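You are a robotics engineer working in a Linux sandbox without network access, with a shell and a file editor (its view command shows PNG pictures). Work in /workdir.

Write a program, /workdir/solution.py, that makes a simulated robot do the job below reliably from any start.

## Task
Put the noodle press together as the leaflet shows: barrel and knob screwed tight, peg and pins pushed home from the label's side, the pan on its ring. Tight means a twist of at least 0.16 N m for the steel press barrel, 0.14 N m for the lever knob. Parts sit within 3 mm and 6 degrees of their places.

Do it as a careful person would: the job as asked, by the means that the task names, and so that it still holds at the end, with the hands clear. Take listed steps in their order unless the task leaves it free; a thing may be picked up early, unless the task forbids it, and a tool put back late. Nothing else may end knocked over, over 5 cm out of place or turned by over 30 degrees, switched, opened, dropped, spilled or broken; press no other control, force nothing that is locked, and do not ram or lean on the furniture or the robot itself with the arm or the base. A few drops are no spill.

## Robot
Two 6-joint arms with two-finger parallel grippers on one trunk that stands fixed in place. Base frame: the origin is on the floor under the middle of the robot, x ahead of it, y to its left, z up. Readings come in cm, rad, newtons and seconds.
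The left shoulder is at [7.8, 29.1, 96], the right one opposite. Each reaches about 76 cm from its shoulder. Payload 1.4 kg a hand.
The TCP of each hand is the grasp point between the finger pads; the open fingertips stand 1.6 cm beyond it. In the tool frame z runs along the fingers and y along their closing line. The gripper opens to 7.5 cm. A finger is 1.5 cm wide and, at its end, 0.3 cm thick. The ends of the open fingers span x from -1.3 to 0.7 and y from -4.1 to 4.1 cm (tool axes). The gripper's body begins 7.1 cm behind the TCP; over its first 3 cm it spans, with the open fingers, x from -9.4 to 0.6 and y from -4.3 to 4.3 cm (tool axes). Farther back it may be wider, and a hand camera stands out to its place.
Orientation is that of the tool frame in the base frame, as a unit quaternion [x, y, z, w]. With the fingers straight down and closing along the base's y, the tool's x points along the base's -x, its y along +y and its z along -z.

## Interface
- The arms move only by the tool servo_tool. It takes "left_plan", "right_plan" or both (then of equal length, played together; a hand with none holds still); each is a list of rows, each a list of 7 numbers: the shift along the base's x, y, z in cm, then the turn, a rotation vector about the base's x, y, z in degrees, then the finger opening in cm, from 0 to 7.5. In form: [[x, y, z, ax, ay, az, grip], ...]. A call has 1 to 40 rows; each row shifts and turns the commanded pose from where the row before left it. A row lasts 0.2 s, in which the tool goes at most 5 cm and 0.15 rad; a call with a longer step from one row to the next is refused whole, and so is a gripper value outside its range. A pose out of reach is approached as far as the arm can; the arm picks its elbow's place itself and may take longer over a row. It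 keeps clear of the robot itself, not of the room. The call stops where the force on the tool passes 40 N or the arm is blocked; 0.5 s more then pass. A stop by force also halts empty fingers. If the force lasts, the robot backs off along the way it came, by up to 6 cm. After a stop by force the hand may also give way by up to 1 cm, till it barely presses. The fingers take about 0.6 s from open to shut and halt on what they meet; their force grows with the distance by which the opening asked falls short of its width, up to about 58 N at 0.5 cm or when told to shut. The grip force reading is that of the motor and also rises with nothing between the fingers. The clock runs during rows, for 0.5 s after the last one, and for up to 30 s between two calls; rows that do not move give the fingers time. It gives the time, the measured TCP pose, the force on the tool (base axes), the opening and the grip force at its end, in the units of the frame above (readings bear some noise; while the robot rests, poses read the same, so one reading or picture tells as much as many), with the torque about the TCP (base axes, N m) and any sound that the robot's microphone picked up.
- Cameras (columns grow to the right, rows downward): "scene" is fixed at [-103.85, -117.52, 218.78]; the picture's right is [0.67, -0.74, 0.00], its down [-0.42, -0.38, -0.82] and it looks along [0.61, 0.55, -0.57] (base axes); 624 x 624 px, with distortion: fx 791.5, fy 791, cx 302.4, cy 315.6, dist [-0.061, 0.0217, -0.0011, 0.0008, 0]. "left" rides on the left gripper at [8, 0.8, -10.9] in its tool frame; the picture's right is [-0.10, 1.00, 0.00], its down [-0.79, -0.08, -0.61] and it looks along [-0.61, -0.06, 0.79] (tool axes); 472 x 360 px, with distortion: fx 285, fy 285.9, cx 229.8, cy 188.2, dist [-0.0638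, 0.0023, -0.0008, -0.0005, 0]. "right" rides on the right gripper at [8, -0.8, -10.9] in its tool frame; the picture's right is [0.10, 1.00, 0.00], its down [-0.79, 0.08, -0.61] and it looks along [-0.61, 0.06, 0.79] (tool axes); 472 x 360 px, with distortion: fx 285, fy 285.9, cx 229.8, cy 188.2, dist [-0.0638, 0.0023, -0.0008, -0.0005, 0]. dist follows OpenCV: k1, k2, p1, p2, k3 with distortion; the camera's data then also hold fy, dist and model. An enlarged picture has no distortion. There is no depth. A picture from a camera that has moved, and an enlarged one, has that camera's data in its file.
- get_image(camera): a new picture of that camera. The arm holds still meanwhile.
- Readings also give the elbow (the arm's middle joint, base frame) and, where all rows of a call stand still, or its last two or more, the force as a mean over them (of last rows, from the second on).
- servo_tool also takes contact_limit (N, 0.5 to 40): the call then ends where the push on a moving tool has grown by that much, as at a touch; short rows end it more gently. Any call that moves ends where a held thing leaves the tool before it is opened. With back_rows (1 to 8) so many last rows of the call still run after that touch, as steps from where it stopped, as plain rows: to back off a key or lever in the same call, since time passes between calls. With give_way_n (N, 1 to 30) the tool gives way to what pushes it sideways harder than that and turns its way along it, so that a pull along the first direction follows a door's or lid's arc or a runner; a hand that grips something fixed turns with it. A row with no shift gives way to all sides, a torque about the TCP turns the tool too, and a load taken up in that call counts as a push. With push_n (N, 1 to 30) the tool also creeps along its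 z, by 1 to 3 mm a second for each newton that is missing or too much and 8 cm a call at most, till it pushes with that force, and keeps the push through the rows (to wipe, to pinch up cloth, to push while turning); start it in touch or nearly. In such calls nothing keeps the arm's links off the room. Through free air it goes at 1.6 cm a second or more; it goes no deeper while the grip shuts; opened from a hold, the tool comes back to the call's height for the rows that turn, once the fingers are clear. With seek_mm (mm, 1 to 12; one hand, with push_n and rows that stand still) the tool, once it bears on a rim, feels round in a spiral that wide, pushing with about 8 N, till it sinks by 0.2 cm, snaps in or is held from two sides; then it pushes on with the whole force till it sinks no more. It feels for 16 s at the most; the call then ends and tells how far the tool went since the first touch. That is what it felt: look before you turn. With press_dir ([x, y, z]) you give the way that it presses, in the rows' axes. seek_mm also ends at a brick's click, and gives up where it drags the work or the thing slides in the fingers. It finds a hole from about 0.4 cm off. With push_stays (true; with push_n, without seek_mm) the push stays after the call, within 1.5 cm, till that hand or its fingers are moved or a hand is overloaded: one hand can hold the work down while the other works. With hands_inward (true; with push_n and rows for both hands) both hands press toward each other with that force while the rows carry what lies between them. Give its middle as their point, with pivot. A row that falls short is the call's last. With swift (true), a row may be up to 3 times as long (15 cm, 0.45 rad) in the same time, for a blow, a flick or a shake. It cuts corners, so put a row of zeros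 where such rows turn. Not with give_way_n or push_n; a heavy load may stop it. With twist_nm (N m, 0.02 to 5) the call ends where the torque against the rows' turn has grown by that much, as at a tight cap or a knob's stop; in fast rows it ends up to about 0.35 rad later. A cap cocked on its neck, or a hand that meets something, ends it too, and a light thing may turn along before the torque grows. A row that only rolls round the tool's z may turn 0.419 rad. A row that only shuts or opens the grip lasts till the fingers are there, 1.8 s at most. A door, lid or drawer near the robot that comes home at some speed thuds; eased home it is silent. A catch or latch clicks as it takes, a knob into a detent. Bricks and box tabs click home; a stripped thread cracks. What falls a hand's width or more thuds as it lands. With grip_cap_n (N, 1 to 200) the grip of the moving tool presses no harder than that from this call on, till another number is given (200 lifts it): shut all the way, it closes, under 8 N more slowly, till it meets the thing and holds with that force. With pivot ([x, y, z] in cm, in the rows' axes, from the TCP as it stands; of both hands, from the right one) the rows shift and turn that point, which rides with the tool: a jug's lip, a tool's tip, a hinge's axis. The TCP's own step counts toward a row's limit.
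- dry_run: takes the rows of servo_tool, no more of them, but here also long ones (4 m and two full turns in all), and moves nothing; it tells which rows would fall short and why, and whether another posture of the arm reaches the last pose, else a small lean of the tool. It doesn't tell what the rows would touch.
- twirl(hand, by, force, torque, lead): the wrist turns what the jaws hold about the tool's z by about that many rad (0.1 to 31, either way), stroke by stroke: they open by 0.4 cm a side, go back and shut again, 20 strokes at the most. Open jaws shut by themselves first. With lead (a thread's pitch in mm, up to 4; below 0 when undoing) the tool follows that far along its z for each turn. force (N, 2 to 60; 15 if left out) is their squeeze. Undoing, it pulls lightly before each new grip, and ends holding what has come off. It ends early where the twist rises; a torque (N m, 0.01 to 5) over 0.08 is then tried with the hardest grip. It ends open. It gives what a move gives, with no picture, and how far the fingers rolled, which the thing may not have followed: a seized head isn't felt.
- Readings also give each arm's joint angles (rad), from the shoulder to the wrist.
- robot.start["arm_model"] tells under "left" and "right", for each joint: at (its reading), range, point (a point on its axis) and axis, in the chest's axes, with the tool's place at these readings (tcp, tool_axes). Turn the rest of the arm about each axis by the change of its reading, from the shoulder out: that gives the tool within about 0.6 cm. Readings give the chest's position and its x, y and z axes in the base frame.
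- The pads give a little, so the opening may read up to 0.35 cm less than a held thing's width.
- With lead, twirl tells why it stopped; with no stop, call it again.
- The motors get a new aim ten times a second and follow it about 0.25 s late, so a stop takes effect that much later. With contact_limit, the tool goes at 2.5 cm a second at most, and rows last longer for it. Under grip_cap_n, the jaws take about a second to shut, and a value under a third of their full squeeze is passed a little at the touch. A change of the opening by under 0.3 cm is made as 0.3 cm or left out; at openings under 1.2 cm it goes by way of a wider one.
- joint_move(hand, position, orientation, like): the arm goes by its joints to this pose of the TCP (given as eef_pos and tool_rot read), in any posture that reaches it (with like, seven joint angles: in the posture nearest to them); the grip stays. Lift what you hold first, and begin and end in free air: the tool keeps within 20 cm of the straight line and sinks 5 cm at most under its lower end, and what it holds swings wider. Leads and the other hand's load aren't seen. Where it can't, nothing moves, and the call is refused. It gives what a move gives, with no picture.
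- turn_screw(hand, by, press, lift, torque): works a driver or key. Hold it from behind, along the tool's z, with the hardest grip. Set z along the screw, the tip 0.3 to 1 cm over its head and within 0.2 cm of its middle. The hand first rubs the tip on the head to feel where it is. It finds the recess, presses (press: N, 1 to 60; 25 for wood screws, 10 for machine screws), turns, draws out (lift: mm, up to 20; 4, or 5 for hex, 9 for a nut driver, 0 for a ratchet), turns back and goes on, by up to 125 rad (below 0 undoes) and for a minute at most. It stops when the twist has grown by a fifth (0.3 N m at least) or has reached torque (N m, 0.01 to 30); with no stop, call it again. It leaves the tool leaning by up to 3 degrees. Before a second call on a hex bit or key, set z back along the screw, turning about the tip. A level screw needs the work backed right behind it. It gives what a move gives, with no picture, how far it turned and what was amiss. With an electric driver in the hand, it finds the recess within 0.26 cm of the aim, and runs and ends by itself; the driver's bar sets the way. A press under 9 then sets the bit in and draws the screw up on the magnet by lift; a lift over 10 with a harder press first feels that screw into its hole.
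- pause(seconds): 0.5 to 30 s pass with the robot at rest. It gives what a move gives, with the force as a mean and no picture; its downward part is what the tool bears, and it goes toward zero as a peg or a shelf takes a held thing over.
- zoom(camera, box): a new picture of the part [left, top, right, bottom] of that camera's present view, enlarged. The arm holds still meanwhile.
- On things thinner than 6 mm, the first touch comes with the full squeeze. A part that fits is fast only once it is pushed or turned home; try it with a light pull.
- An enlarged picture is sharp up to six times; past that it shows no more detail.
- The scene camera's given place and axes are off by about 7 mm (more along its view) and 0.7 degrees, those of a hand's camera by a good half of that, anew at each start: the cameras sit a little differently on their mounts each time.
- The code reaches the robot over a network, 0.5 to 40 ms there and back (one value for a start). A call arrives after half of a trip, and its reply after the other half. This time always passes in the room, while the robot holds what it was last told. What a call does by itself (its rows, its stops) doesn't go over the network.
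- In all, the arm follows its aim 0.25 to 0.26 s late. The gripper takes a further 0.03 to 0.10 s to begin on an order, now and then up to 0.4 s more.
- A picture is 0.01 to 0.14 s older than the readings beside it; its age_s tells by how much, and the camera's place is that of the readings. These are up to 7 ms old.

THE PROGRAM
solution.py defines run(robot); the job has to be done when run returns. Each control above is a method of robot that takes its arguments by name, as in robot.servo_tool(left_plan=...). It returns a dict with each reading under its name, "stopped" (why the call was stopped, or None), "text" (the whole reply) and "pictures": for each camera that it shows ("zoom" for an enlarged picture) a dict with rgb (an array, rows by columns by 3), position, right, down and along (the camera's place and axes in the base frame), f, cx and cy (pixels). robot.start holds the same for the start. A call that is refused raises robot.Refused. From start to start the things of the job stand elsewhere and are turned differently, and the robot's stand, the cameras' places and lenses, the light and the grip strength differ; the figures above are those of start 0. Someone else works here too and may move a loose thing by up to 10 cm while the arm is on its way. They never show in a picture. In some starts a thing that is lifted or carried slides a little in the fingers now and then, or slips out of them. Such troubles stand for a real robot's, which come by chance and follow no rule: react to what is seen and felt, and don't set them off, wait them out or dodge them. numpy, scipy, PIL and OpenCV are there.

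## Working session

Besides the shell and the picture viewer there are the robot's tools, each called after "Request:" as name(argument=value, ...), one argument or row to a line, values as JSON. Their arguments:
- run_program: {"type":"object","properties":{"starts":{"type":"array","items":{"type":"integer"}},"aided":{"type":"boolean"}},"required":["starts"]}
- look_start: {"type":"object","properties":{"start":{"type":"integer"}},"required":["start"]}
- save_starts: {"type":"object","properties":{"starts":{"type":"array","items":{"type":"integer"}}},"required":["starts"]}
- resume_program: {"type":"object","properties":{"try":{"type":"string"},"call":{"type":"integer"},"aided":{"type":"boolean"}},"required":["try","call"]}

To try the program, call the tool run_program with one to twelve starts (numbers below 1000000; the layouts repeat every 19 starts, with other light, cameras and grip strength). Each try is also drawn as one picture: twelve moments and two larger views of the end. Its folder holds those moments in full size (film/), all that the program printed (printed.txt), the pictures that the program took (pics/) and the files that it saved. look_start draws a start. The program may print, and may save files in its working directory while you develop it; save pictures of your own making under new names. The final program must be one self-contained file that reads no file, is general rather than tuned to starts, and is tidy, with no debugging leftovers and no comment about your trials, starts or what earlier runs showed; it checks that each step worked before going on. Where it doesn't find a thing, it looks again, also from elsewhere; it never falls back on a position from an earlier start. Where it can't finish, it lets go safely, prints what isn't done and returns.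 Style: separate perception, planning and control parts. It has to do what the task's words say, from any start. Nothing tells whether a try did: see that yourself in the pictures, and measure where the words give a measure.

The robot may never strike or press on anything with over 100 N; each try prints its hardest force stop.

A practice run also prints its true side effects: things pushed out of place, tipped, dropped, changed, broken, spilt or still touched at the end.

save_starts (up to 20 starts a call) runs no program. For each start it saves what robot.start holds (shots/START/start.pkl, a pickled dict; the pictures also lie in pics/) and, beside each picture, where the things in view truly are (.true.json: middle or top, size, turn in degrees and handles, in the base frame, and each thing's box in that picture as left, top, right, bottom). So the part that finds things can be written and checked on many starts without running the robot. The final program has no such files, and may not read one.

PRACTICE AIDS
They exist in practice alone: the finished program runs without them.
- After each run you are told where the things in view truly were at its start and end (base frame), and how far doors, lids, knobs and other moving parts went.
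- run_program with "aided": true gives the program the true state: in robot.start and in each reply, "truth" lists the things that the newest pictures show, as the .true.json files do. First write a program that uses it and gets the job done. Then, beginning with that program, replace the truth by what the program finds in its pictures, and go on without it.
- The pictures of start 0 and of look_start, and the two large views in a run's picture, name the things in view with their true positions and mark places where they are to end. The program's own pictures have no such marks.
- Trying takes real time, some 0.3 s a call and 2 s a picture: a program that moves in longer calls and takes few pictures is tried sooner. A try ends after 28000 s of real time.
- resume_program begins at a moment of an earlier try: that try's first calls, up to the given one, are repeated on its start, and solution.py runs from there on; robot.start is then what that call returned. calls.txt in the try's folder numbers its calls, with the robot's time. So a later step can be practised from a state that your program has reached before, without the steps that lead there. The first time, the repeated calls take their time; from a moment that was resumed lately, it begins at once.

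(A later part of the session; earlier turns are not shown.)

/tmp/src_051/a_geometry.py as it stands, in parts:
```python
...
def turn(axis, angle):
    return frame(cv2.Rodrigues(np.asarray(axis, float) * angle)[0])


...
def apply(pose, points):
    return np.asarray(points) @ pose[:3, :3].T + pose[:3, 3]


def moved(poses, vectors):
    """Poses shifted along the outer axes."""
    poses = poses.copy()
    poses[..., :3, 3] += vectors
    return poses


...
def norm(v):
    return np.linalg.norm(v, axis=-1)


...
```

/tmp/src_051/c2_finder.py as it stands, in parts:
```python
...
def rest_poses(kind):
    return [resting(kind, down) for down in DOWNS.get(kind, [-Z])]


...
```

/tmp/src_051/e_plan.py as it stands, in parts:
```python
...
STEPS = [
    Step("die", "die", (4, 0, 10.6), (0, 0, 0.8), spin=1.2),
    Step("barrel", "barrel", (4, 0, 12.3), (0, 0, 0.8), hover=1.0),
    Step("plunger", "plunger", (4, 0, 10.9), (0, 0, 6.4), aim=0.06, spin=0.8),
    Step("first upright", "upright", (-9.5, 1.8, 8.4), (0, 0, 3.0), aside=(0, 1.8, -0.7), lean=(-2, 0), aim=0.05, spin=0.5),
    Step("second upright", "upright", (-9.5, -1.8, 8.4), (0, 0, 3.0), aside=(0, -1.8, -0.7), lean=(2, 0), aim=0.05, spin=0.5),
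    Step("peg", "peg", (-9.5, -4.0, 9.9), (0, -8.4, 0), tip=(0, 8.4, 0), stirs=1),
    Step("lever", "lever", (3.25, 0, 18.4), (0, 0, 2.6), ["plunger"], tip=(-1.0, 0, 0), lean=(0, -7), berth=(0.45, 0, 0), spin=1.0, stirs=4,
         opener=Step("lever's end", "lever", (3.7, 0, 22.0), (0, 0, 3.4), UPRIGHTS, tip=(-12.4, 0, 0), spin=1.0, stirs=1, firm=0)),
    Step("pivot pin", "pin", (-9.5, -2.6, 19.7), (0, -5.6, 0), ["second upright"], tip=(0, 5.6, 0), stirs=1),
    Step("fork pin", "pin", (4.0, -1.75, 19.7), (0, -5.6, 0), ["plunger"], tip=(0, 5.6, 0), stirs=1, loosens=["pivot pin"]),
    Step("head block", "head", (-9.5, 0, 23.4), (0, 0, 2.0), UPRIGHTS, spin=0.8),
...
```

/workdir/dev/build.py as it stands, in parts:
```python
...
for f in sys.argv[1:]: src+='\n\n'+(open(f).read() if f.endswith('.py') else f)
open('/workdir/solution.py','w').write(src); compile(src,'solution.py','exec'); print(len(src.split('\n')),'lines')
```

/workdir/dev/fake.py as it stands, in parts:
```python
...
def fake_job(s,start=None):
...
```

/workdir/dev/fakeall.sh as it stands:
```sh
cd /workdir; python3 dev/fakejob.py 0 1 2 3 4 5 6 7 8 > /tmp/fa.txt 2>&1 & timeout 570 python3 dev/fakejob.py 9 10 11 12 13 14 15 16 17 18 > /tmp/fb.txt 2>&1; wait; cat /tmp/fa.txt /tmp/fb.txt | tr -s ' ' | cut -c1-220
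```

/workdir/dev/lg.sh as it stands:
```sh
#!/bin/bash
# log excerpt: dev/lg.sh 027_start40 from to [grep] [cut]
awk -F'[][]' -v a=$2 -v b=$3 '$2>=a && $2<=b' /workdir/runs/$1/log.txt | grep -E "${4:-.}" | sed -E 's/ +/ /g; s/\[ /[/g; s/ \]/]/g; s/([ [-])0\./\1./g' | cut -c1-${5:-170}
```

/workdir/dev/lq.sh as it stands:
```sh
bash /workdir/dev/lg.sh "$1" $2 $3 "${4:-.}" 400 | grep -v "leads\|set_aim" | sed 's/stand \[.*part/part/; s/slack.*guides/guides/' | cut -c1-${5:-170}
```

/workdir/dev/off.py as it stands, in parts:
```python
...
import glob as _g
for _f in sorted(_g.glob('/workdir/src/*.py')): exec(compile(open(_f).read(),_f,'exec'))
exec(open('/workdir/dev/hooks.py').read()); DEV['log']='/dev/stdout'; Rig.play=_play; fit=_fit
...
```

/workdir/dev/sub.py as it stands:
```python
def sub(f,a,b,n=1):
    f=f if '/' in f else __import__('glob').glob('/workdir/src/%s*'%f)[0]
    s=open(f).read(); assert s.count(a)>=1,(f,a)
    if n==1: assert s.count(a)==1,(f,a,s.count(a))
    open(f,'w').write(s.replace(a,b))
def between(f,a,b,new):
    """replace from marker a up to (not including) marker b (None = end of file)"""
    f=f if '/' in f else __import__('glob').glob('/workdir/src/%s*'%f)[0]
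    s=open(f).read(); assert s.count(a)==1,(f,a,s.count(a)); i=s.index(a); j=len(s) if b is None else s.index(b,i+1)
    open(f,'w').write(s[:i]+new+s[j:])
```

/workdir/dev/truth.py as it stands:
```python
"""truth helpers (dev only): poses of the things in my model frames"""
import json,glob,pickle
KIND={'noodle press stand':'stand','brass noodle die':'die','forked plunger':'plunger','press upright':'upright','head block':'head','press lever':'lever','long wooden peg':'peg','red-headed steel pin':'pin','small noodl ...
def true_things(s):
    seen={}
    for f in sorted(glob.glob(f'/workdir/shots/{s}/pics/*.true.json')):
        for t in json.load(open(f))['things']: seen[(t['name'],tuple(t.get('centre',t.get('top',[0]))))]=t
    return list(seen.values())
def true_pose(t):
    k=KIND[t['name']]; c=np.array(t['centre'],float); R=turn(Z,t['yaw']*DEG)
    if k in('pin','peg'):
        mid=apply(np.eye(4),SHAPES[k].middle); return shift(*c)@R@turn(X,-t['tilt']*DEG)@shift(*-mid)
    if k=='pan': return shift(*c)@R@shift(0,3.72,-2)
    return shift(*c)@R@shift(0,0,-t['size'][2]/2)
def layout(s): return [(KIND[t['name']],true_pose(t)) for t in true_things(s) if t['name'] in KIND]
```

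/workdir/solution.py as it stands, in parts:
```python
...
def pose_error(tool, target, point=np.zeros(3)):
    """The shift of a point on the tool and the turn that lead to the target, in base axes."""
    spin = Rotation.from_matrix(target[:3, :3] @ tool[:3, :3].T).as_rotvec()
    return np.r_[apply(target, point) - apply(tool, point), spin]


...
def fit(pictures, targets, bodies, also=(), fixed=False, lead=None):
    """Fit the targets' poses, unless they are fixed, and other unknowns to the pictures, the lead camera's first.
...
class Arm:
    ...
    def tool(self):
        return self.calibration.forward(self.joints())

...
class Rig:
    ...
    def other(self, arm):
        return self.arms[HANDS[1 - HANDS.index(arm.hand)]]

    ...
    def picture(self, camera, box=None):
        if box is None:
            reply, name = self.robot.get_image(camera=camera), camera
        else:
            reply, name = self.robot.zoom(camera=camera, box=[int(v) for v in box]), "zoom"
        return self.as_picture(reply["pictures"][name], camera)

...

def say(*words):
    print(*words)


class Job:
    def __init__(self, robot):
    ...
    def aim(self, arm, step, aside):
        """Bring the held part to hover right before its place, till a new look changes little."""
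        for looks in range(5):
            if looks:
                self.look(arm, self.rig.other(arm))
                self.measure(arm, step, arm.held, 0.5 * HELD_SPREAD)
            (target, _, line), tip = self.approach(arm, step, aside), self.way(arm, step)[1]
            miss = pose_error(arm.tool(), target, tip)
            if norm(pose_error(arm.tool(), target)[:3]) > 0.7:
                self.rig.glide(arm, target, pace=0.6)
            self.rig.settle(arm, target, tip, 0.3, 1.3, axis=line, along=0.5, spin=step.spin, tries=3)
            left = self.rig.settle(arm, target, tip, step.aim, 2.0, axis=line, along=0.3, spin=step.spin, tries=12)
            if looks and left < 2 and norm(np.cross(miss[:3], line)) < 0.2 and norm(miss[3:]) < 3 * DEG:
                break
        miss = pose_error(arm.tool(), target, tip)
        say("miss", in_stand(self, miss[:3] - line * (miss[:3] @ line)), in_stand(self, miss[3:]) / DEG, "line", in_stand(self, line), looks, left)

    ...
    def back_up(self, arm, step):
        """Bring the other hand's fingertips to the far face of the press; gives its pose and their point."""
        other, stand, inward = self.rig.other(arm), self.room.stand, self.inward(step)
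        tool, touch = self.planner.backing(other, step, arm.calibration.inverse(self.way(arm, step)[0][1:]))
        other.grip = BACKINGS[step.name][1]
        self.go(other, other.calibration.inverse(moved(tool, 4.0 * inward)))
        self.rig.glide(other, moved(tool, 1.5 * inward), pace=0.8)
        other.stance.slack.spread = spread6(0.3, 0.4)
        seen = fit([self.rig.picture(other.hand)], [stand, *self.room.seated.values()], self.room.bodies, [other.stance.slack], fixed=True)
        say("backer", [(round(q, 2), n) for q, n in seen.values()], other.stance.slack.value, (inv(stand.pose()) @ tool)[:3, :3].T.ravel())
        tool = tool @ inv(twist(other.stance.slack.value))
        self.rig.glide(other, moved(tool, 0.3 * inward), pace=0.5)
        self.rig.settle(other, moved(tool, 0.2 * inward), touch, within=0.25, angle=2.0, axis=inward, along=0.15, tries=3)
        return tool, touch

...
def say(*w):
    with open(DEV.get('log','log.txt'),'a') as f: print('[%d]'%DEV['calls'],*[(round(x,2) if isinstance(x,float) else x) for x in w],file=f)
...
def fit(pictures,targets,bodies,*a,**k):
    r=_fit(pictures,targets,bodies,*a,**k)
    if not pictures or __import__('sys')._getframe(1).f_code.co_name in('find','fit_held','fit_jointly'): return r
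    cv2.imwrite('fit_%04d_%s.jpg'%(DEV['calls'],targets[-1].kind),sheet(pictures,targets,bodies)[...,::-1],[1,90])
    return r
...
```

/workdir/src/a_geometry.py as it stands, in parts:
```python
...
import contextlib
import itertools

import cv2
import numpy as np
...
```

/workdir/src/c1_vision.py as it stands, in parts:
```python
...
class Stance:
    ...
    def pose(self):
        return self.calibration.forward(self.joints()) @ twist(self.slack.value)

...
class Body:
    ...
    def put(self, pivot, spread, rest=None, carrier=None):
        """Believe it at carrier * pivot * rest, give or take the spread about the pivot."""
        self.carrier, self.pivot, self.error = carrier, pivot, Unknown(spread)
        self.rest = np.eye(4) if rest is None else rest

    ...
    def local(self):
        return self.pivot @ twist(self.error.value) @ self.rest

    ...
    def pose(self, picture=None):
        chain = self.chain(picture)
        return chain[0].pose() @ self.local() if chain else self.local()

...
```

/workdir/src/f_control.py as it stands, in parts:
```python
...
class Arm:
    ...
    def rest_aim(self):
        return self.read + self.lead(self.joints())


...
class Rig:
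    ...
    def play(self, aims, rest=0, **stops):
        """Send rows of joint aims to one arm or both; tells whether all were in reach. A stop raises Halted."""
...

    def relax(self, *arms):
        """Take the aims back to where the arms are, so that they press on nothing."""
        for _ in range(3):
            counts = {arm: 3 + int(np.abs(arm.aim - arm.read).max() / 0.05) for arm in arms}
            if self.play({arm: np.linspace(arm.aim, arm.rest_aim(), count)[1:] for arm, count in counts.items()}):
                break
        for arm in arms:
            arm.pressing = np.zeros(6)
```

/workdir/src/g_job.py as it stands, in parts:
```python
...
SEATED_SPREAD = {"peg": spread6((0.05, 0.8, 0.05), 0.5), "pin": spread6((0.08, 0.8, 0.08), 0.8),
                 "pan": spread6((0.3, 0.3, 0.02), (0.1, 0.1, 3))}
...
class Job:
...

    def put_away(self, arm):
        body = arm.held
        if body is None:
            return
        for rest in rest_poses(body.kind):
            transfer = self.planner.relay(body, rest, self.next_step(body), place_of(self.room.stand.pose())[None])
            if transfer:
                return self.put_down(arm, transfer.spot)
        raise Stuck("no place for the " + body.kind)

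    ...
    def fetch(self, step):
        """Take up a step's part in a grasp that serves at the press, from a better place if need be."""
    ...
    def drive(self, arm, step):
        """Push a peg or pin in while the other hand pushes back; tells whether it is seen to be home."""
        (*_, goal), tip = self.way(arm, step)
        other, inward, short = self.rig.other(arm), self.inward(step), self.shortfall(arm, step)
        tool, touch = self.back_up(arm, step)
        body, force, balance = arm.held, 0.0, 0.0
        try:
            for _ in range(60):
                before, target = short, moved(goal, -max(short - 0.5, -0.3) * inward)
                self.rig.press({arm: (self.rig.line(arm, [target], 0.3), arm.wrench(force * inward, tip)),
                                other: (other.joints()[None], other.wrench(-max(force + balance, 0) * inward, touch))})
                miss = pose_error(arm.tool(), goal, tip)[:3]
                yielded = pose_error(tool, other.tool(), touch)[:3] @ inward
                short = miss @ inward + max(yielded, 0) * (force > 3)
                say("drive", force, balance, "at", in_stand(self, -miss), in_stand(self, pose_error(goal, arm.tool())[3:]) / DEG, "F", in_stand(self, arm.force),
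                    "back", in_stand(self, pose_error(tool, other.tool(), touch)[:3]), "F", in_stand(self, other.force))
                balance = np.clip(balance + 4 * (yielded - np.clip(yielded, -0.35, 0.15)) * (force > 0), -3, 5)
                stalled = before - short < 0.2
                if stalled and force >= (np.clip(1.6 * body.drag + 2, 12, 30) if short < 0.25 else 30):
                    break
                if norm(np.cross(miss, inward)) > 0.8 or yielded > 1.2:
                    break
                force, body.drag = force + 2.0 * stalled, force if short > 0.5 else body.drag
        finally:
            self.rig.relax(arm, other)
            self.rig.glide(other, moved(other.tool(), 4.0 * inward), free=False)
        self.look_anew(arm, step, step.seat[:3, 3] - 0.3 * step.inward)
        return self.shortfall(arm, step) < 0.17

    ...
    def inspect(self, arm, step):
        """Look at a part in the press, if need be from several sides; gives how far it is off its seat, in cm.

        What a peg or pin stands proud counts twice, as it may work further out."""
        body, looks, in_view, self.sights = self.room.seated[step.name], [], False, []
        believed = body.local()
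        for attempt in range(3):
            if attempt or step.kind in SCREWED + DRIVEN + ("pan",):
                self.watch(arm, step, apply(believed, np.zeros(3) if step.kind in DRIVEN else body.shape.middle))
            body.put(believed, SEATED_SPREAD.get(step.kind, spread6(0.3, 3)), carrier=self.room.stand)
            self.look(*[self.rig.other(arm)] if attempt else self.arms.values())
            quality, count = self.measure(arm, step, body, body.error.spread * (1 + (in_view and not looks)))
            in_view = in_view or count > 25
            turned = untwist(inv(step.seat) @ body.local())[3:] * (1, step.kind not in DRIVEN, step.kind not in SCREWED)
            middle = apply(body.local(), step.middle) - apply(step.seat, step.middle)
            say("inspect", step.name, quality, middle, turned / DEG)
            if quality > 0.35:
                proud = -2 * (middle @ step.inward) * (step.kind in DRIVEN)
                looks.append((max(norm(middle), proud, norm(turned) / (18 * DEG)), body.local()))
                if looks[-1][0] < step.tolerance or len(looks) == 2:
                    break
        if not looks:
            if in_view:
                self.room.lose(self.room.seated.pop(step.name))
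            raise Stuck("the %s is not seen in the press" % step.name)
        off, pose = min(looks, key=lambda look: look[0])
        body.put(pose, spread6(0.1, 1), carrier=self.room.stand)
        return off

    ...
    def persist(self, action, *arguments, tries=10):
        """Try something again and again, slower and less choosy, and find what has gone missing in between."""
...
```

```bash
cd /workdir && python3 - <<'E'
exec(open('/workdir/dev/sub.py').read())
sub('a_','import itertools\n','import itertools\nimport re\n')
sub('g_','''        """Push a peg or pin in while the other hand pushes back; tells whether it is seen to be home."""''',
'''        """Push a peg or pin in while the other hand pushes back; tells whether it is felt, or else seen, to be home."""''')
sub('g_','''                if stalled and force >= (np.clip(1.6 * body.drag + 2, 12, 30) if short < 0.25 else 30):
                    break
                if norm(np.cross(miss, inward)) > 0.8 or yielded > 1.2:
                    break
''','''                if stalled and short < 0.25 and force >= np.clip(body.drag + step.firm, 12, 26):
                    return True
                if stalled and force >= 30 or norm(np.cross(miss, inward)) > 0.8 or yielded > 1.2:
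                    break
''')
sub('e_','tip=(0, 8.4, 0), stirs=1)','tip=(0, 8.4, 0), stirs=1, firm=10)')
sub('e_','["second upright"], tip=(0, 5.6, 0), stirs=1)','["second upright"], tip=(0, 5.6, 0), stirs=1, firm=6)')
sub('e_','["plunger"], tip=(0, 5.6, 0), stirs=1, loosens','["plunger"], tip=(0, 5.6, 0), stirs=1, firm=6, loosens')
sub('g_','''            body.put(believed, SEATED_SPREAD''','''            body.put(believed if attempt < 2 or looks else step.seat, SEATED_SPREAD''')
E
cat src/d_room.py; grep -n "def relay" -A48 src/e_plan.py
```

```text
# ======================================================================================
# Perception 3: what is believed about the bench
# ======================================================================================

FIXTURES = ("leaflet", "block", "rest")
INVENTORY = ("leaflet", "pan", "lever", "block", "rest", "upright", "upright", "plunger", "head", "die", "knob",
             "peg", "pin", "pin", "barrel")

# The space that things may fill as long as their places are not known.
UNSEEN = (Shape().box(0, 100, -100, 100, 60, 95.5, edges=False).box(64, 100, -100, 100, 60, 103, edges=False)
          .box(74, 100, -100, 100, 60, 180, edges=False))
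UNSEEN_PRESS = Shape().box(-23, 6, -15, 15, 0, 26, edges=False)
WALL = Shape().box(0, 30, -120, 120, 60, 200, edges=False)
REACH_AREA = np.array([(x, y) for x in np.arange(15, 80, 2.5) for y in np.arange(-60, 86, 2.5)])


class Room:
    """The things whose places are known, and the kinds of those that are missing."""

    def __init__(self):
        self.bodies, self.seated, self.stand = [], {}, None
        self.missing, self.last_seen = list(INVENTORY), []
        self.obstacles, self.top = [], True
        self.bench = self.off_bench = np.zeros((0, 2))

    def loose(self):
        return [b for b in self.bodies if b.carrier is None and b is not self.stand and b.kind not in FIXTURES]

    def solids(self, but=()):
        """Shapes, poses and extra berths of all that stands still."""
        found = list(self.obstacles)
        for body in self.bodies:
            if body not in but and (body.carrier is None or body.carrier is self.stand):
                free = body.carrier is None and body is not self.stand
                found.append((body.shape, body.pose(), free * (0.6 if body.kind == "upright" else 0.2)))
        return found

    def unknown(self):
        """The solids that missing things may lie within."""
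        found = [(UNSEEN, np.eye(4), 0.0)] if self.missing else []
        if "stand" in self.missing and self.seated:
            found.append((UNSEEN_PRESS, self.stand.pose(), 0.0))
        return found

    def map_bench(self, top):
        """Take over the cells of the bench's top; a wall may stand behind its far edge."""
        cells = np.argwhere(np.ones(CELLS, bool)[::3, ::3]) * 3
        inside, rim = (cv2.morphologyEx(top.astype(np.uint8), op, np.ones((7, 7)))[tuple(cells.T)] > 0
                       for op in (cv2.MORPH_ERODE, cv2.MORPH_GRADIENT))
        self.top, self.bench, self.off_bench = top, CORNER + CELL * cells[inside], CORNER + CELL * cells[rim]
        self.obstacles = [(WALL, shift(self.bench[:, 0].max(), 0, 0), 0.0)]

    def lose(self, body):
        if body is not self.stand:
            self.bodies.remove(body)
        elif "stand" in self.missing:
            return
        self.last_seen.append(body.middle())
        self.missing.append(body.kind)

    def check(self, pictures):
        """Give up the belief in things on the bench whose places show the bare bench."""
        for body in [b for b in self.bodies if b.carrier is None and b.kind not in self.missing]:
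            paint, bare, counts = colour_agreement(pictures, body, self.bodies)
            if body is self.stand and sum(counts) > 12000 and bare > 0.15:
                self.lose(body)
            elif sum(counts) > 150 and bare > paint + 0.15:
                stand_on_bench(body, body.pose(), on_top(0.5, 3))
                if fit([p for p, count in zip(pictures, counts) if count > 30], [body], self.bodies)[body][0] < 0.42:
                    self.lose(body)

    def seek(self, pictures, upset):
        """Look for the missing things and give those found. Upset ones may lie on any side, also on the stand's base."""
        if "stand" in self.missing:
            others = [b for b in self.bodies if b.carrier is None and b is not self.stand]
            found = Finder(pictures, others, self.top).find("stand", [np.eye(4)], 3)
            if found is None:
                return []
            stand_on_bench(self.stand, found.pose(), on_top(0.3, 2))
            self.missing.remove("stand")
        finder, known = Finder(pictures, self.bodies, self.top), len(self.bodies)
        for kind in sorted(self.missing, key=INVENTORY.index):
            rests = [moved(rest, height * Z) for height in (0.0, 1.6) for rest in rest_poses(kind)]
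            found = finder.find(kind, rests, lean=2.5) if upset and kind not in FIXTURES else finder.find(kind, rests[:1])
            if found is not None:
                finder.accept(found)
                self.bodies.append(found)
                self.missing.remove(kind)
        if not self.missing:
            self.last_seen = []
        return self.bodies[known:]
604:    def relay(self, body, rest, step, keep_out, shunned=(), leeway=0.0):
605-        """The best way to put a part down elsewhere, lying in a given way, so that it can go on from there, or None."""
606-        spots, spot_costs = self.spots(body, rest, keep_out, shunned)
607-        if not len(spots):
608-            return None
609-
610-        def prospects(arm, poses, widths, costs, leeway):
611-            costs = np.where(bench_gaps(spots[0] @ poses, widths + 2.2) + leeway > FINE, costs, np.inf)
612-            few = np.argsort(costs)[:min(np.isfinite(costs).sum(), 40)]
613-            space = self.space(arm, 0)
614-            room = space.room(space.joints(bench_ways(spots[:, None] @ poses[few])[..., (0, 2, 3), :, :]))
615-            room = (room + (0.06, 0, 0.06)).min(-1)
616-            rough = np.where(room > ROOM, costs[few] + 0.15 / np.clip(room, ROOM, 0.4), np.inf)
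617-            return arm, poses[few], widths[few], costs[few], leeway, rough
618-
619-        def checked(planner, arms, spot):
620-            options = [(np.inf, None, None, None)]
621-            for arm, poses, widths, costs, leeway, rough in arms:
622-                top = np.argsort(rough[spot])[:min(np.isfinite(rough[spot]).sum(), 8)]
623-                found = planner.costs(arm, bench_ways(spots[spot] @ poses[top]), widths[top], [body], leeway=leeway)
624-                options += [(cost, arm, poses[i], widths[i]) for cost, i in zip(costs[top] + found, top)]
625-            return min(options, key=lambda o: o[0])
626-
627-        arms = self.arms.values()
628-        if isinstance(body.carrier, Arm):
629-            puts = [prospects(body.carrier, inv(body.local())[None], np.array([body.carrier.held_width]), np.zeros(1), 0.6)]
630-        else:
631-            now = self.grasps(body.kind, body.pose(), leeway > 0)
632-            puts = [prospects(a, now.poses, now.widths, self.pick_costs(a, body, now, leeway), leeway) for a in arms]
633-        if not any(np.isfinite(p[-1]).any() for p in puts):
634-            return None
635-        later, future = self.grasps(body.kind, rest), self.future(step, self.room.loose())
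636-        righting = np.where(bench_gaps(shift(0, 0, BENCH) @ rest_poses(body.kind)[0] @ later.poses, 2.0) > FINE, later.costs, np.inf)
637-        takes = [prospects(a, later.poses, later.widths, self.work_costs(a, step) if rest[2, 2] > 0.88 else righting, 0.0)
638-                 for a in arms]
639-        put, take = (np.min([p[-1].min(1, initial=np.inf) for p in side], 0) for side in (puts, takes))
640-        idle = 30 + norm(spots[:, :2, 3] - (38, 10)) / 4
641-        rough, best = spot_costs + put + np.minimum(take, idle), None
642-        for spot in np.argsort(rough)[:min(np.isfinite(rough).sum(), 60)]:
643-            if best and best.cost < rough[spot] + 0.4:
644-                break
645-            cost, arm, grasp, width = checked(self, puts, spot)
646-            cost += spot_costs[spot] + min(checked(future, takes, spot)[0], idle[spot])
647-            if cost < (best.cost if best else np.inf):
648-                best = Transfer(body, arm, grasp, width, cost, spots[spot])
649-        return best
650-
651-    def slide(self, body):
652-        """An arm, its tool's poses and its point of touch to draw a low part nearer with the fingertips."""
```

```bash
cd /workdir && bash dev/lq.sh 051_start141 957 1600 . 200| grep -E "TROUBLE|found|GIVEN|inserted|route|relay|fetch|line up|Error|Stuck" | head -60; cat runs/051_start141/printed.txt | tail -5
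```

```text
[957] found [('barrel', array([35.39, 21.25, -2.4]), np.float64(1.0)), ('plunger', array([35.4 , 21.27, -2.39]), np.float64(1.0))]
[1000] found [('barrel', array([35.39, 21.25, -2.4]), np.float64(1.0)), ('plunger', array([35.4 , 21.27, -2.39]), np.float64(1.0))]
[1000] GIVEN UP ['pin']
[1000] relay pin right [40.13 -11.82 -1.4] 6.87 .0
[1017] relay pin left [46.44 60.07 -2.17] 5.43 .0
[1039] fetch pivot pin left 2.44 [. .64 -.77] eye 81
[1051] line up pivot pin 1.07
[1131] inserted pivot pin False False short by 5.32
[1180] inserted pivot pin False False short by 5.55
[1212] inserted pivot pin False False short by 5.52
[1258] inserted pivot pin False False short by 5.52
[1376] inserted pivot pin False False short by 5.63
[1495] inserted pivot pin False False short by 5.57
[1508] TROUBLE stopped in row 19 (left hand): the arm was blocked; the commanded pose is now the measured one
[1521] found [('barrel', array([35.37, 21.3 , -2.41]), np.float64(1.0)), ('plunger', array([35.37, 21.32, -2.39]), np.float64(1.0))]
[1521] TROUBLE no place for the pin
[1522] line up pivot pin inf
[1522] TROUBLE no place for the pin
[1523] line up pivot pin inf
[1523] TROUBLE no place for the pin
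[1524] TROUBLE no place for the pin
[1525] line up pivot pin inf
[1525] TROUBLE no place for the pin
[1526] TROUBLE no place for the pin
[1527] TROUBLE no place for the pin
[1528] TROUBLE no place for the pin
[1529] TROUBLE no place for the pin
Stuck('no place for the pin')
END 1532 7
```

```bash
cd /workdir && grep -n "def rest_poses" -A32 src/*.py | cut -d- -f3- ; sed -n '/def spots/,/def relay/p' src/e_plan.py; grep -n "def grasps" -A14 src/e_plan.py; cat dev/fakefault.py | head -60
```

```text
src/c2_finder.py:38:def rest_poses(kind):
    return [resting(kind, down) for down in DOWNS.get(kind, [-Z])]


def on_top(shift_spread, turn_spread, lean=0.1):
    """Spread of a thing that lies on the bench, about a level pivot."""
    return spread6((shift_spread, shift_spread, 0.02 + lean / 10), (lean, lean, turn_spread))


def stand_on_bench(body, pose, spread):
    pivot = shift(*apply(pose, body.shape.middle)[:2], BENCH)
    body.put(pivot, spread, inv(pivot) @ pose)


def colour_agreement(pictures, body, others):
    """The shares of a body's visible silhouettes that have its paint and the bench's, and the pixels of each."""
    own, bare, counts = 0.0, 0.0, []
    for picture in pictures:
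        mask = picture.silhouette(body.shape, picture.view_of(body))
        if mask.any():
            eye, paints = picture.pose()[:3, 3], picture.paints()
            mask &= picture.open_view([b for b in others if b is not body and
                                       norm(b.middle() - eye) - b.shape.radius < norm(body.middle() - eye)], 0)
            own += sum(paints[p][mask].sum() for p in set(PAINTS.get(body.kind, ["yellow"])))
            bare += np.maximum(paints["green"][mask] - 2.0 * paints["steel"][mask], 0).sum()
        counts.append(mask.sum())
    return own / 255 / max(sum(counts), 1), bare / 255 / max(sum(counts), 1), counts


class Finder:
    """Searches a set of pictures for things that the known bodies do not account for."""

    def __init__(self, pictures, known, allowed=True):
    def spots(self, body, rest, keep_out, shunned):
        """Free poses for a part on the bench, and a cost for each."""
        places = np.c_[self.random.choice(self.room.bench, 3500), self.random.uniform(-np.pi, np.pi, 3500)]
        poses = bench_poses(places) @ shift(*-apply(rest, body.shape.middle)[:2], 0) @ rest
        skin = body.shape.skin[np.unique(np.round(apply(rest, body.shape.skin)[:, :2] / 1.5), axis=0, return_index=True)[1]]
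        points = skin @ np.swapaxes(poses[:, :3, :3], 1, 2) + poses[:, None, :3, 3]
        taken = [apply(b.pose(), b.shape.skin)[:, :2] for b in self.room.bodies if b is not body]
        gaps = cKDTree(np.vstack(taken + [self.room.off_bench])).query(points[..., :2], distance_upper_bound=8)[0].min(1)
        good = np.flatnonzero(gaps > 2.8)
        room = footprint_gaps(keep_out, points[good].reshape(-1, 3)).min(0).reshape(len(good), -1).min(1, initial=9)
        for other in shunned:
            room[norm(points[good, :, :2] - other.middle()[:2]).min(1, initial=99) < 12] = 0
        good, room = good[room > 3.0], room[room > 3.0]
        edge = cKDTree(self.room.off_bench).query(places[good, :2])[0]
        return poses[good], 3 / np.minimum(gaps[good], 8) + 3 / room + np.interp(edge, (4, 9, 12, 20), (45, 35, 2, 0))

    def handover(self, body, leeway):
        """Transfers by which one hand lifts an upset part and the other takes it the right way up, or None."""
        upright = shift(0, 0, BENCH) @ rest_poses(body.kind)[0]
        now, later, pairs = self.grasps(body.kind, body.pose(), leeway > 0), self.grasps(body.kind, upright), []
        takes = np.flatnonzero((bench_gaps(upright @ later.poses, later.widths + 2.2) > FINE) & (later.poses[:, 2, 2] < -0.7))
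        radii = hand_balls(0)[:, 3]
        taking = np.array([apply(later.poses[k], hand_balls(opening(later.widths[k]))[:, :3]) for k in takes])
        for giver in self.arms.values():
            costs = self.pick_costs(giver, body, now, leeway)
            for i in self.random.permutation(np.flatnonzero(np.isfinite(costs)))[:60]:
                giving = apply(now.poses[i], hand_balls(now.widths[i] + 1)[:, :3])
                gaps = (norm(taking[:, :, None] - giving) - radii - radii[:, None]).min((1, 2))
                pairs += [(costs[i] + later.costs[k] + 2 / min(gap, 3), giver, i, k) for k, gap in zip(takes, gaps) if gap > 0.7]
        for _, giver, i, k in sorted(pairs, key=lambda pair: pair[0])[:40]:
            taker, spots = self.partner(giver), np.tile(np.eye(4), (12000, 1, 1))
            spots[:, :3, :3] = Rotation.from_quat(self.random.normal(size=(len(spots), 4))).as_matrix()
            spots[:, :3, 3] = self.random.uniform((30, -20, 86), (50, 15, 108), (len(spots), 3))
            tools = {giver: spots @ now.poses[i], taker: spots @ later.poses[k]}
            q = {arm: arm.calibration.inverse(np.stack([tool, backed(tool, 5.5)], 1)) for arm, tool in tools.items()}
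            room = np.min([self.space(arm, 0).room(q[arm]).min(1) for arm in q], 0)
            for n in np.argsort(-room)[:min((room > 0.2).sum(), 20)]:
                rest = self.space(taker, opening(later.widths[k]), [body])
                arms = Space(taker, [], giver.calibration.balls(q[giver][n, 0], HAND_BALLS), later.widths[k])
                if min(rest.gaps(q[taker][n]).min(), arms.gaps(q[taker][n]).min() + 2,
                       self.space(giver, now.widths[i], [body]).gaps(q[giver][n]).min()) > 2.5:
                    return (Transfer(body, giver, now.poses[i], now.widths[i], 0.0, spots[n]),
                            Transfer(body, taker, later.poses[k], later.widths[k], 0.0))
        return None

    def relay(self, body, rest, step, keep_out, shunned=(), leeway=0.0):
454:    def grasps(self, kind, pose, bold=False):
455-        down = np.round(-pose[2, :3] * 4) / 4
456-        key = (kind, bold, *down)
457-        if key not in self.known_grasps:
458-            self.known_grasps[key] = Grasps(kind, -Z if down[2] < -0.9 else -pose[2, :3], bold)
459-        return self.known_grasps[key]
460-
461-    def costs(self, arm, ways, widths, but=(), snug=False, leeway=0.0):
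462-        """Costs of ways for open fingers; snug fingers are open by just enough to let go."""
463-        costs = np.full(len(ways), np.inf)
464-        for width in set(widths):
465-            space = self.space(arm, width + 0.7 if snug else opening(width), but)
466-            costs[widths == width] = way_costs(space, ways[widths == width], leeway=leeway)
467-        return costs
468-
"""python3 dev/fakefault.py seeds... : whole job on the ideal stand-in, with random stops, slips and failed looks"""
import sys,time,collections
src=open('/workdir/dev/fakejob.py').read(); exec(src[:src.index('for s in map(int')])
def say(*w):
    if w[0] in('relay','handover','fetch','TROUBLE','FAULT','GIVEN UP','search'): LOG.append(w)
    if os.environ.get('V') and w[0] in('relay','handover','fetch','TROUBLE','FAULT','GIVEN UP','search','line up','grip','cannot shut'): print(*w)
W={}
def where(): return '/'.join(f.name for f in traceback.extract_stack() if 'g_job' in f.filename and f.name not in('persist','install'))
def fault(kind,p):
    if W['left']>0 and W['rng'].random()<p*float(os.environ.get('K',1))*(W['job'].attempt<4): W['left']-=1; say('FAULT',kind,where()); return True
def servo(s,**k):
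    s.calls+=1; n=max(len(k.get(h+'_plan',[])) for h in HANDS); stop=None; cut=n; job=W['job']
    carried=[h for h in HANDS if h+'_plan' in k and job.arms[h].held and s.hold.get(h) and where().endswith('/go')]
    if fault('stop',.004): stop,cut='force',W['rng'].integers(n)+1
    elif carried and fault('slip',.03): stop,cut='slip',W['rng'].integers(n)+1
    for h in HANDS:
        for r in k.get(h+'_plan',[])[:cut]:
            assert norm(np.array(r[:3]))<=5 and norm(np.array(r[3:6]))*DEG<=.15 and 0<=r[6]<=7.5,r
            T=s.T[h]; s.T[h]=frame(cv2.Rodrigues(np.array(r[3:6])*DEG)[0]@T[:3,:3],T[:3,3]+r[:3])
            if r[6]==0 and W.get('closing') and W['closing'][0]==h: s.hold[h]=W['closing'][1]
            if r[6]>s.hold.get(h,0): s.hold[h]=0
            s.w[h]=max(r[6],s.hold.get(h,0))
    if stop=='slip': s.hold[carried[0]]=0; s.w[carried[0]]=0
    s.time+=.5+.2*cut
    return dict(s.reply(),stopped=stop)
FakeRobot.servo_tool=servo
_lose=Room.lose
def lose(s,b):
    _lose(s,b)
    if b is not s.stand: W['lost'].append(b)
Room.lose=lose
def seek(s,pictures,upset):
    if 'stand' in s.missing: s.missing.remove('stand')
    out,rng=[],W['rng']
    for b in W['lost']:
        if b.kind not in s.missing: continue
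        if b.carrier is not None:
            for i in range(4000):
                rests=rest_poses(b.kind); p=on_bench(*(b.middle()[:2]+rng.normal(size=2)*(3+i/50)),rng.uniform(0,6.3))@rests[rng.integers(len(rests))]; skin=apply(p,b.shape.skin)
                if (skin[:,:2]>(24,-38)).all() and (skin[:,:2]<(66,68)).all() and min(sh.distance(apply(inv(po),skin)).min() for sh,po,_ in s.solids())>1: break
            stand_on_bench(b,p,on_top(.3,2))
        s.bodies.append(b); s.missing.remove(b.kind); out.append(b)
    W['lost']=[b for b in W['lost'] if b not in out]
    if not s.missing: s.last_seen=[]
    return out
Room.seek=seek
def measure(s,arm,step,body,spread):
    if fault('stand',.008): s.room.lose(s.room.stand); raise Stuck('the stand is not where it was')
    return .9,100
Job.measure=measure
_insp=Job.inspect
Job.inspect=lambda s,arm,step:_insp(s,arm,step)+(1.0 if where().endswith('confirm') and fault('off',.05) else 0)
_hold=Job.check_hold
Job.check_hold=lambda s,arm,p:2.0 if fault('slid',.02) else 0.0
def check(s,p):
    if where().endswith('refind') and s.loose() and fault('moved',.02): s.lose(s.loose()[W['rng'].integers(len(s.loose()))])
Room.check=check
for s in map(int,sys.argv[1:]):
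    robot,job=fake_job(s%19); del job.close_on,job.let_go; LOG.clear(); t0=time.time(); rng=np.random.default_rng(s); W.update(job=job,rng=rng,left=30,lost=[],closing=None)
    def closing(t):
```

```bash
cd /workdir && python3 - <<'E'
exec(open('/workdir/dev/sub.py').read())
between('f_','    def relax(self',None,'''    def relax(self, *arms):
        """Take the aims back to where the arms are, so that they press on nothing; a stop on the way does the same."""
        with contextlib.suppress(Halted):
            for _ in range(3):
                counts = {arm: 3 + int(np.abs(arm.aim - arm.read).max() / 0.05) for arm in arms}
                if self.play({arm: np.linspace(arm.aim, arm.rest_aim(), count)[1:] for arm, count in counts.items()}):
                    break
        for arm in arms:
            arm.pressing = np.zeros(6)
''')
sub('g_','''    def put_away(self, arm):
        body = arm.held
        if body is None:
            return
        for rest in rest_poses(body.kind):
''','''    def put_away(self, arm):
        """Lay down what a hand holds on a side that it rests on, or else just as it hangs from the fingers."""
        body = arm.held
        if body is None:
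            return
        hanging = turn(X, np.pi) @ body.local()
        lift = max(-apply(hanging, body.shape.skin)[:, 2].min(), 2.0)
        for rest in rest_poses(body.kind) + [moved(hanging, lift * Z)]:
''')
E
grep -n "class Halted" -A3 src/*.py; cat > /tmp/t12.py <<'E'
import sys
src=open('/workdir/dev/fakejob.py').read(); exec(src[:src.index('for s in map(int')])
robot,job=fake_job(8); job.persist(job.place_stand)
_r=rest_poses
for st in STEPS[:8]:
    arm=job.fetch(st); b=arm.held
    _rel=job.planner.relay
    def rel(body,rest,*a,**k):
        if any(np.allclose(rest,r) for r in _r(body.kind)) and not done: return None
        return _rel(body,rest,*a,**k)
    done=False; job.planner.relay=rel
    try: job.put_away(arm); print(st.name,'ok',b.pose()[:3,3],b.pose()[2,2])
    except Stuck as e: print(st.name,e); done=True; job.put_away(arm)
    job.planner.relay=_rel
E
timeout 500 python3 /tmp/t12.py 2>&1 | tail -20
```

```text
src/e_plan.py:18:class Halted(Stuck):
src/e_plan.py-19-    """A move that the robot ended early."""
src/e_plan.py-20-
src/e_plan.py-21-
die ok [47.29  4.01 75.3 ] 0.8666119137880269
barrel ok [50.42 46.59 74.  ] 0.9999987520560197
plunger ok [41.33 38.63 74.79] 0.866766569714869
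first upright ok [37.15 -2.65 74.87] 0.8665182838044301
second upright ok [39.29  1.77 74.55] 0.9393202903710534
peg ok [37.79 -6.61 77.16] 0.8939396068545317
lever ok [38.31 52.   78.59] 0.9397890864312961
pivot pin ok [45.99 -3.66 75.36] 0.9394238532095792
```

```bash
cd /workdir
cat > dev/final.py <<'E'
"""python3 dev/final.py [out] : src without the say() lines"""
import ast,glob,sys,re
src=''.join(open(f).read() for f in sorted(glob.glob('/workdir/src/*.py')))
def rep(a,b):
    global src
    assert src.count(a)==1,(a,src.count(a)); src=src.replace(a,b)
rep('def say(*words):\n    print(*words)\n\n\n','')
lines=src.split('\n'); drop=set()
for node in ast.walk(ast.parse(src)):
    for field in('body','orelse','finalbody'):
        body=getattr(node,field,None)
        if not isinstance(body,list): continue
        says=[s for s in body if isinstance(s,ast.Expr) and isinstance(s.value,ast.Call) and getattr(s.value.func,'id','')=='say']
        assert not says or len(says)<len(body),('only say',says[0].lineno)
        for s in says: drop|=set(range(s.lineno-1,s.end_lineno))
src='\n'.join(l for i,l in enumerate(lines) if i not in drop)
rep('        seen = fit([self.rig.picture(other.hand)]','        fit([self.rig.picture(other.hand)]')
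rep('                break\n        miss = pose_error(arm.tool(), target, tip)\n\n','                break\n\n')
assert 'say(' not in src and 'in_stand' not in src
out=sys.argv[1] if len(sys.argv)>1 else '/workdir/solution.py'
open(out,'w').write(src); tree=ast.parse(src); print(out,len(src.split('\n')),'lines; longest',max(map(len,src.split('\n'))))
# unused names
names=[n.id for n in ast.walk(tree) if isinstance(n,ast.Name) and isinstance(n.ctx,ast.Load)]
attrs=[n.attr for n in ast.walk(tree) if isinstance(n,ast.Attribute) and isinstance(n.ctx,ast.Load)]
for n in ast.walk(tree):
    if isinstance(n,(ast.FunctionDef,ast.ClassDef)) and n.name not in names+attrs and n.name not in('run','__init__'): print('unused def',n.name)
    if isinstance(n,ast.Attribute) and isinstance(n.ctx,ast.Store) and n.attr not in attrs: print('unused attr',n.attr,n.lineno)
    if isinstance(n,ast.FunctionDef):
        loads={m.id for m in ast.walk(n) if isinstance(m,ast.Name) and isinstance(m.ctx,ast.Load)}
        for m in ast.walk(n):
            if isinstance(m,ast.Name) and isinstance(m.ctx,ast.Store) and m.id not in loads and m.id!='_': print('unused var',n.name,m.id)
        for a in n.args.args:
            if a.arg not in loads and a.arg!='self': print('unused arg',n.name,a.arg)
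for n in tree.body:
    if isinstance(n,ast.Assign):
        for m in ast.walk(n):
            if isinstance(m,ast.Name) and isinstance(m.ctx,ast.Store) and m.id not in names: print('unused const',m.id)
import builtins
defined=set(dir(builtins))|{m.id for m in ast.walk(tree) if isinstance(m,ast.Name) and not isinstance(m.ctx,ast.Load)}|{m.name for m in ast.walk(tree) if isinstance(m,(ast.FunctionDef,ast.ClassDef,ast.ExceptHandler))}|{m.arg for m in ast.walk(tree) if isinstance(m,ast.arg)}|{m.asname or m.name for m in ast.walk(tree) if isinstance(m,ast.alias)}
print('undefined',set(names)-defined)
E
python3 dev/final.py /tmp/final.py; bash dev/fakeall.sh 2>&1 | head -22
```

```text
/tmp/final.py 3119 lines; longest 141
unused arg adjust inflate
unused var accept mask
unused var accept mask
unused var votes total
unused var votes total
unused var candidates score
unused var candidates score
unused var check_hold quality
unused attr tool_read 2016
unused attr force 2024
unused attr tool_read 2028
undefined set()
0 OK 23s calls 452 sim 892 upri leve peg? die! | | | | upri | peg |0.3/99 | pin |0.3/99 pin |0.5/25 | knob | pan | 
1 OK 25s calls 431 sim 868 leve | | | | upri | peg |0.3/99 | pin |0.6/79 pin |0.6/79 PULL-head PULL-head head | knob | pan | 
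2 OK 33s calls 488 sim 949 die upri leve pan die | barr | | | upri | peg |0.5/89 | pin |0.5/89 pin! |0.6/79 head | knob | | 
3 OK 26s calls 443 sim 873 die upri leve | | | | | peg |0.3/99 | pin |0.6/79 pin |0.6/79 head | knob | pan | 
4 OK 21s calls 434 sim 865 die | barr | | upri! | upri | peg! |0.5/89 | pin |0.5/89 pin |0.6/79 head | knob | | 
5 OK 22s calls 394 sim 818 leve | | | | | |0.5/89 | pin |0.5/89 pin |0.6/79 head | knob | | 
6 OK 23s calls 416 sim 832 die leve pin? | | | | | peg |0.3/99 | |0.3/99 pin |0.5/89 PULL-head PULL-head head | knob | | 
7 OK 23s calls 410 sim 860 leve | | | | upri | peg |0.5/89 | |0.3/99 pin |0.6/79 PULL-head PULL-head | knob | pan | 
8 OK 23s calls 440 sim 870 leve peg | | | | upri | |0.3/99 | pin |0.5/89 pin |0.6/79 head | knob | pan | 
9 OK 23s calls 438 sim 886 knob upri | barr | | | | peg |0.3/99 leve | pin |0.6/79 pin |0.6/79 head | | | 
10 OK 25s calls 436 sim 860 upri leve? barr | | plun | | upri | peg |0.5/89 | |0.3/99 pin |0.5/89 head | knob | | 
11 OK 28s calls 454 sim 934 die leve | barr | | | upri | peg |0.5/89 | pin |0.5/89 pin! |0.6/79 head | knob | pan | 
12 OK 22s calls 411 sim 832 plun leve peg pan | | | | | |0.3/99 | pin |0.3/99 pin |0.6/79 head | | | 
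13 OK 19s calls 390 sim 781 leve! peg | | plun | | | |0.3/99 | pin |0.3/99 pin |0.6/79 | | pan | 
14 OK 24s calls 436 sim 905 upri upri leve? peg | | | | | |0.3/99 leve | |0.3/99 pin |0.6/79 head | knob | pan | 
15 OK 21s calls 404 sim 840 die | | | | | peg |0.3/99 leve | |0.3/99 pin |0.3/99 head | knob | pan | 
16 OK 21s calls 411 sim 834 leve pin | | | | | peg |0.5/89 | |0.6/79 pin |0.5/89 head | knob | pan | 
17 OK 26s calls 446 sim 930 die leve | | | | upri | peg |0.5/89 | pin |0.5/89 pin |0.6/79 head | knob | pan | 
18 OK 21s calls 411 sim 831 leve | | | | | peg |0.3/99 | pin |0.3/99 pin |0.3/99 PULL-head PULL-head head | | | 
```

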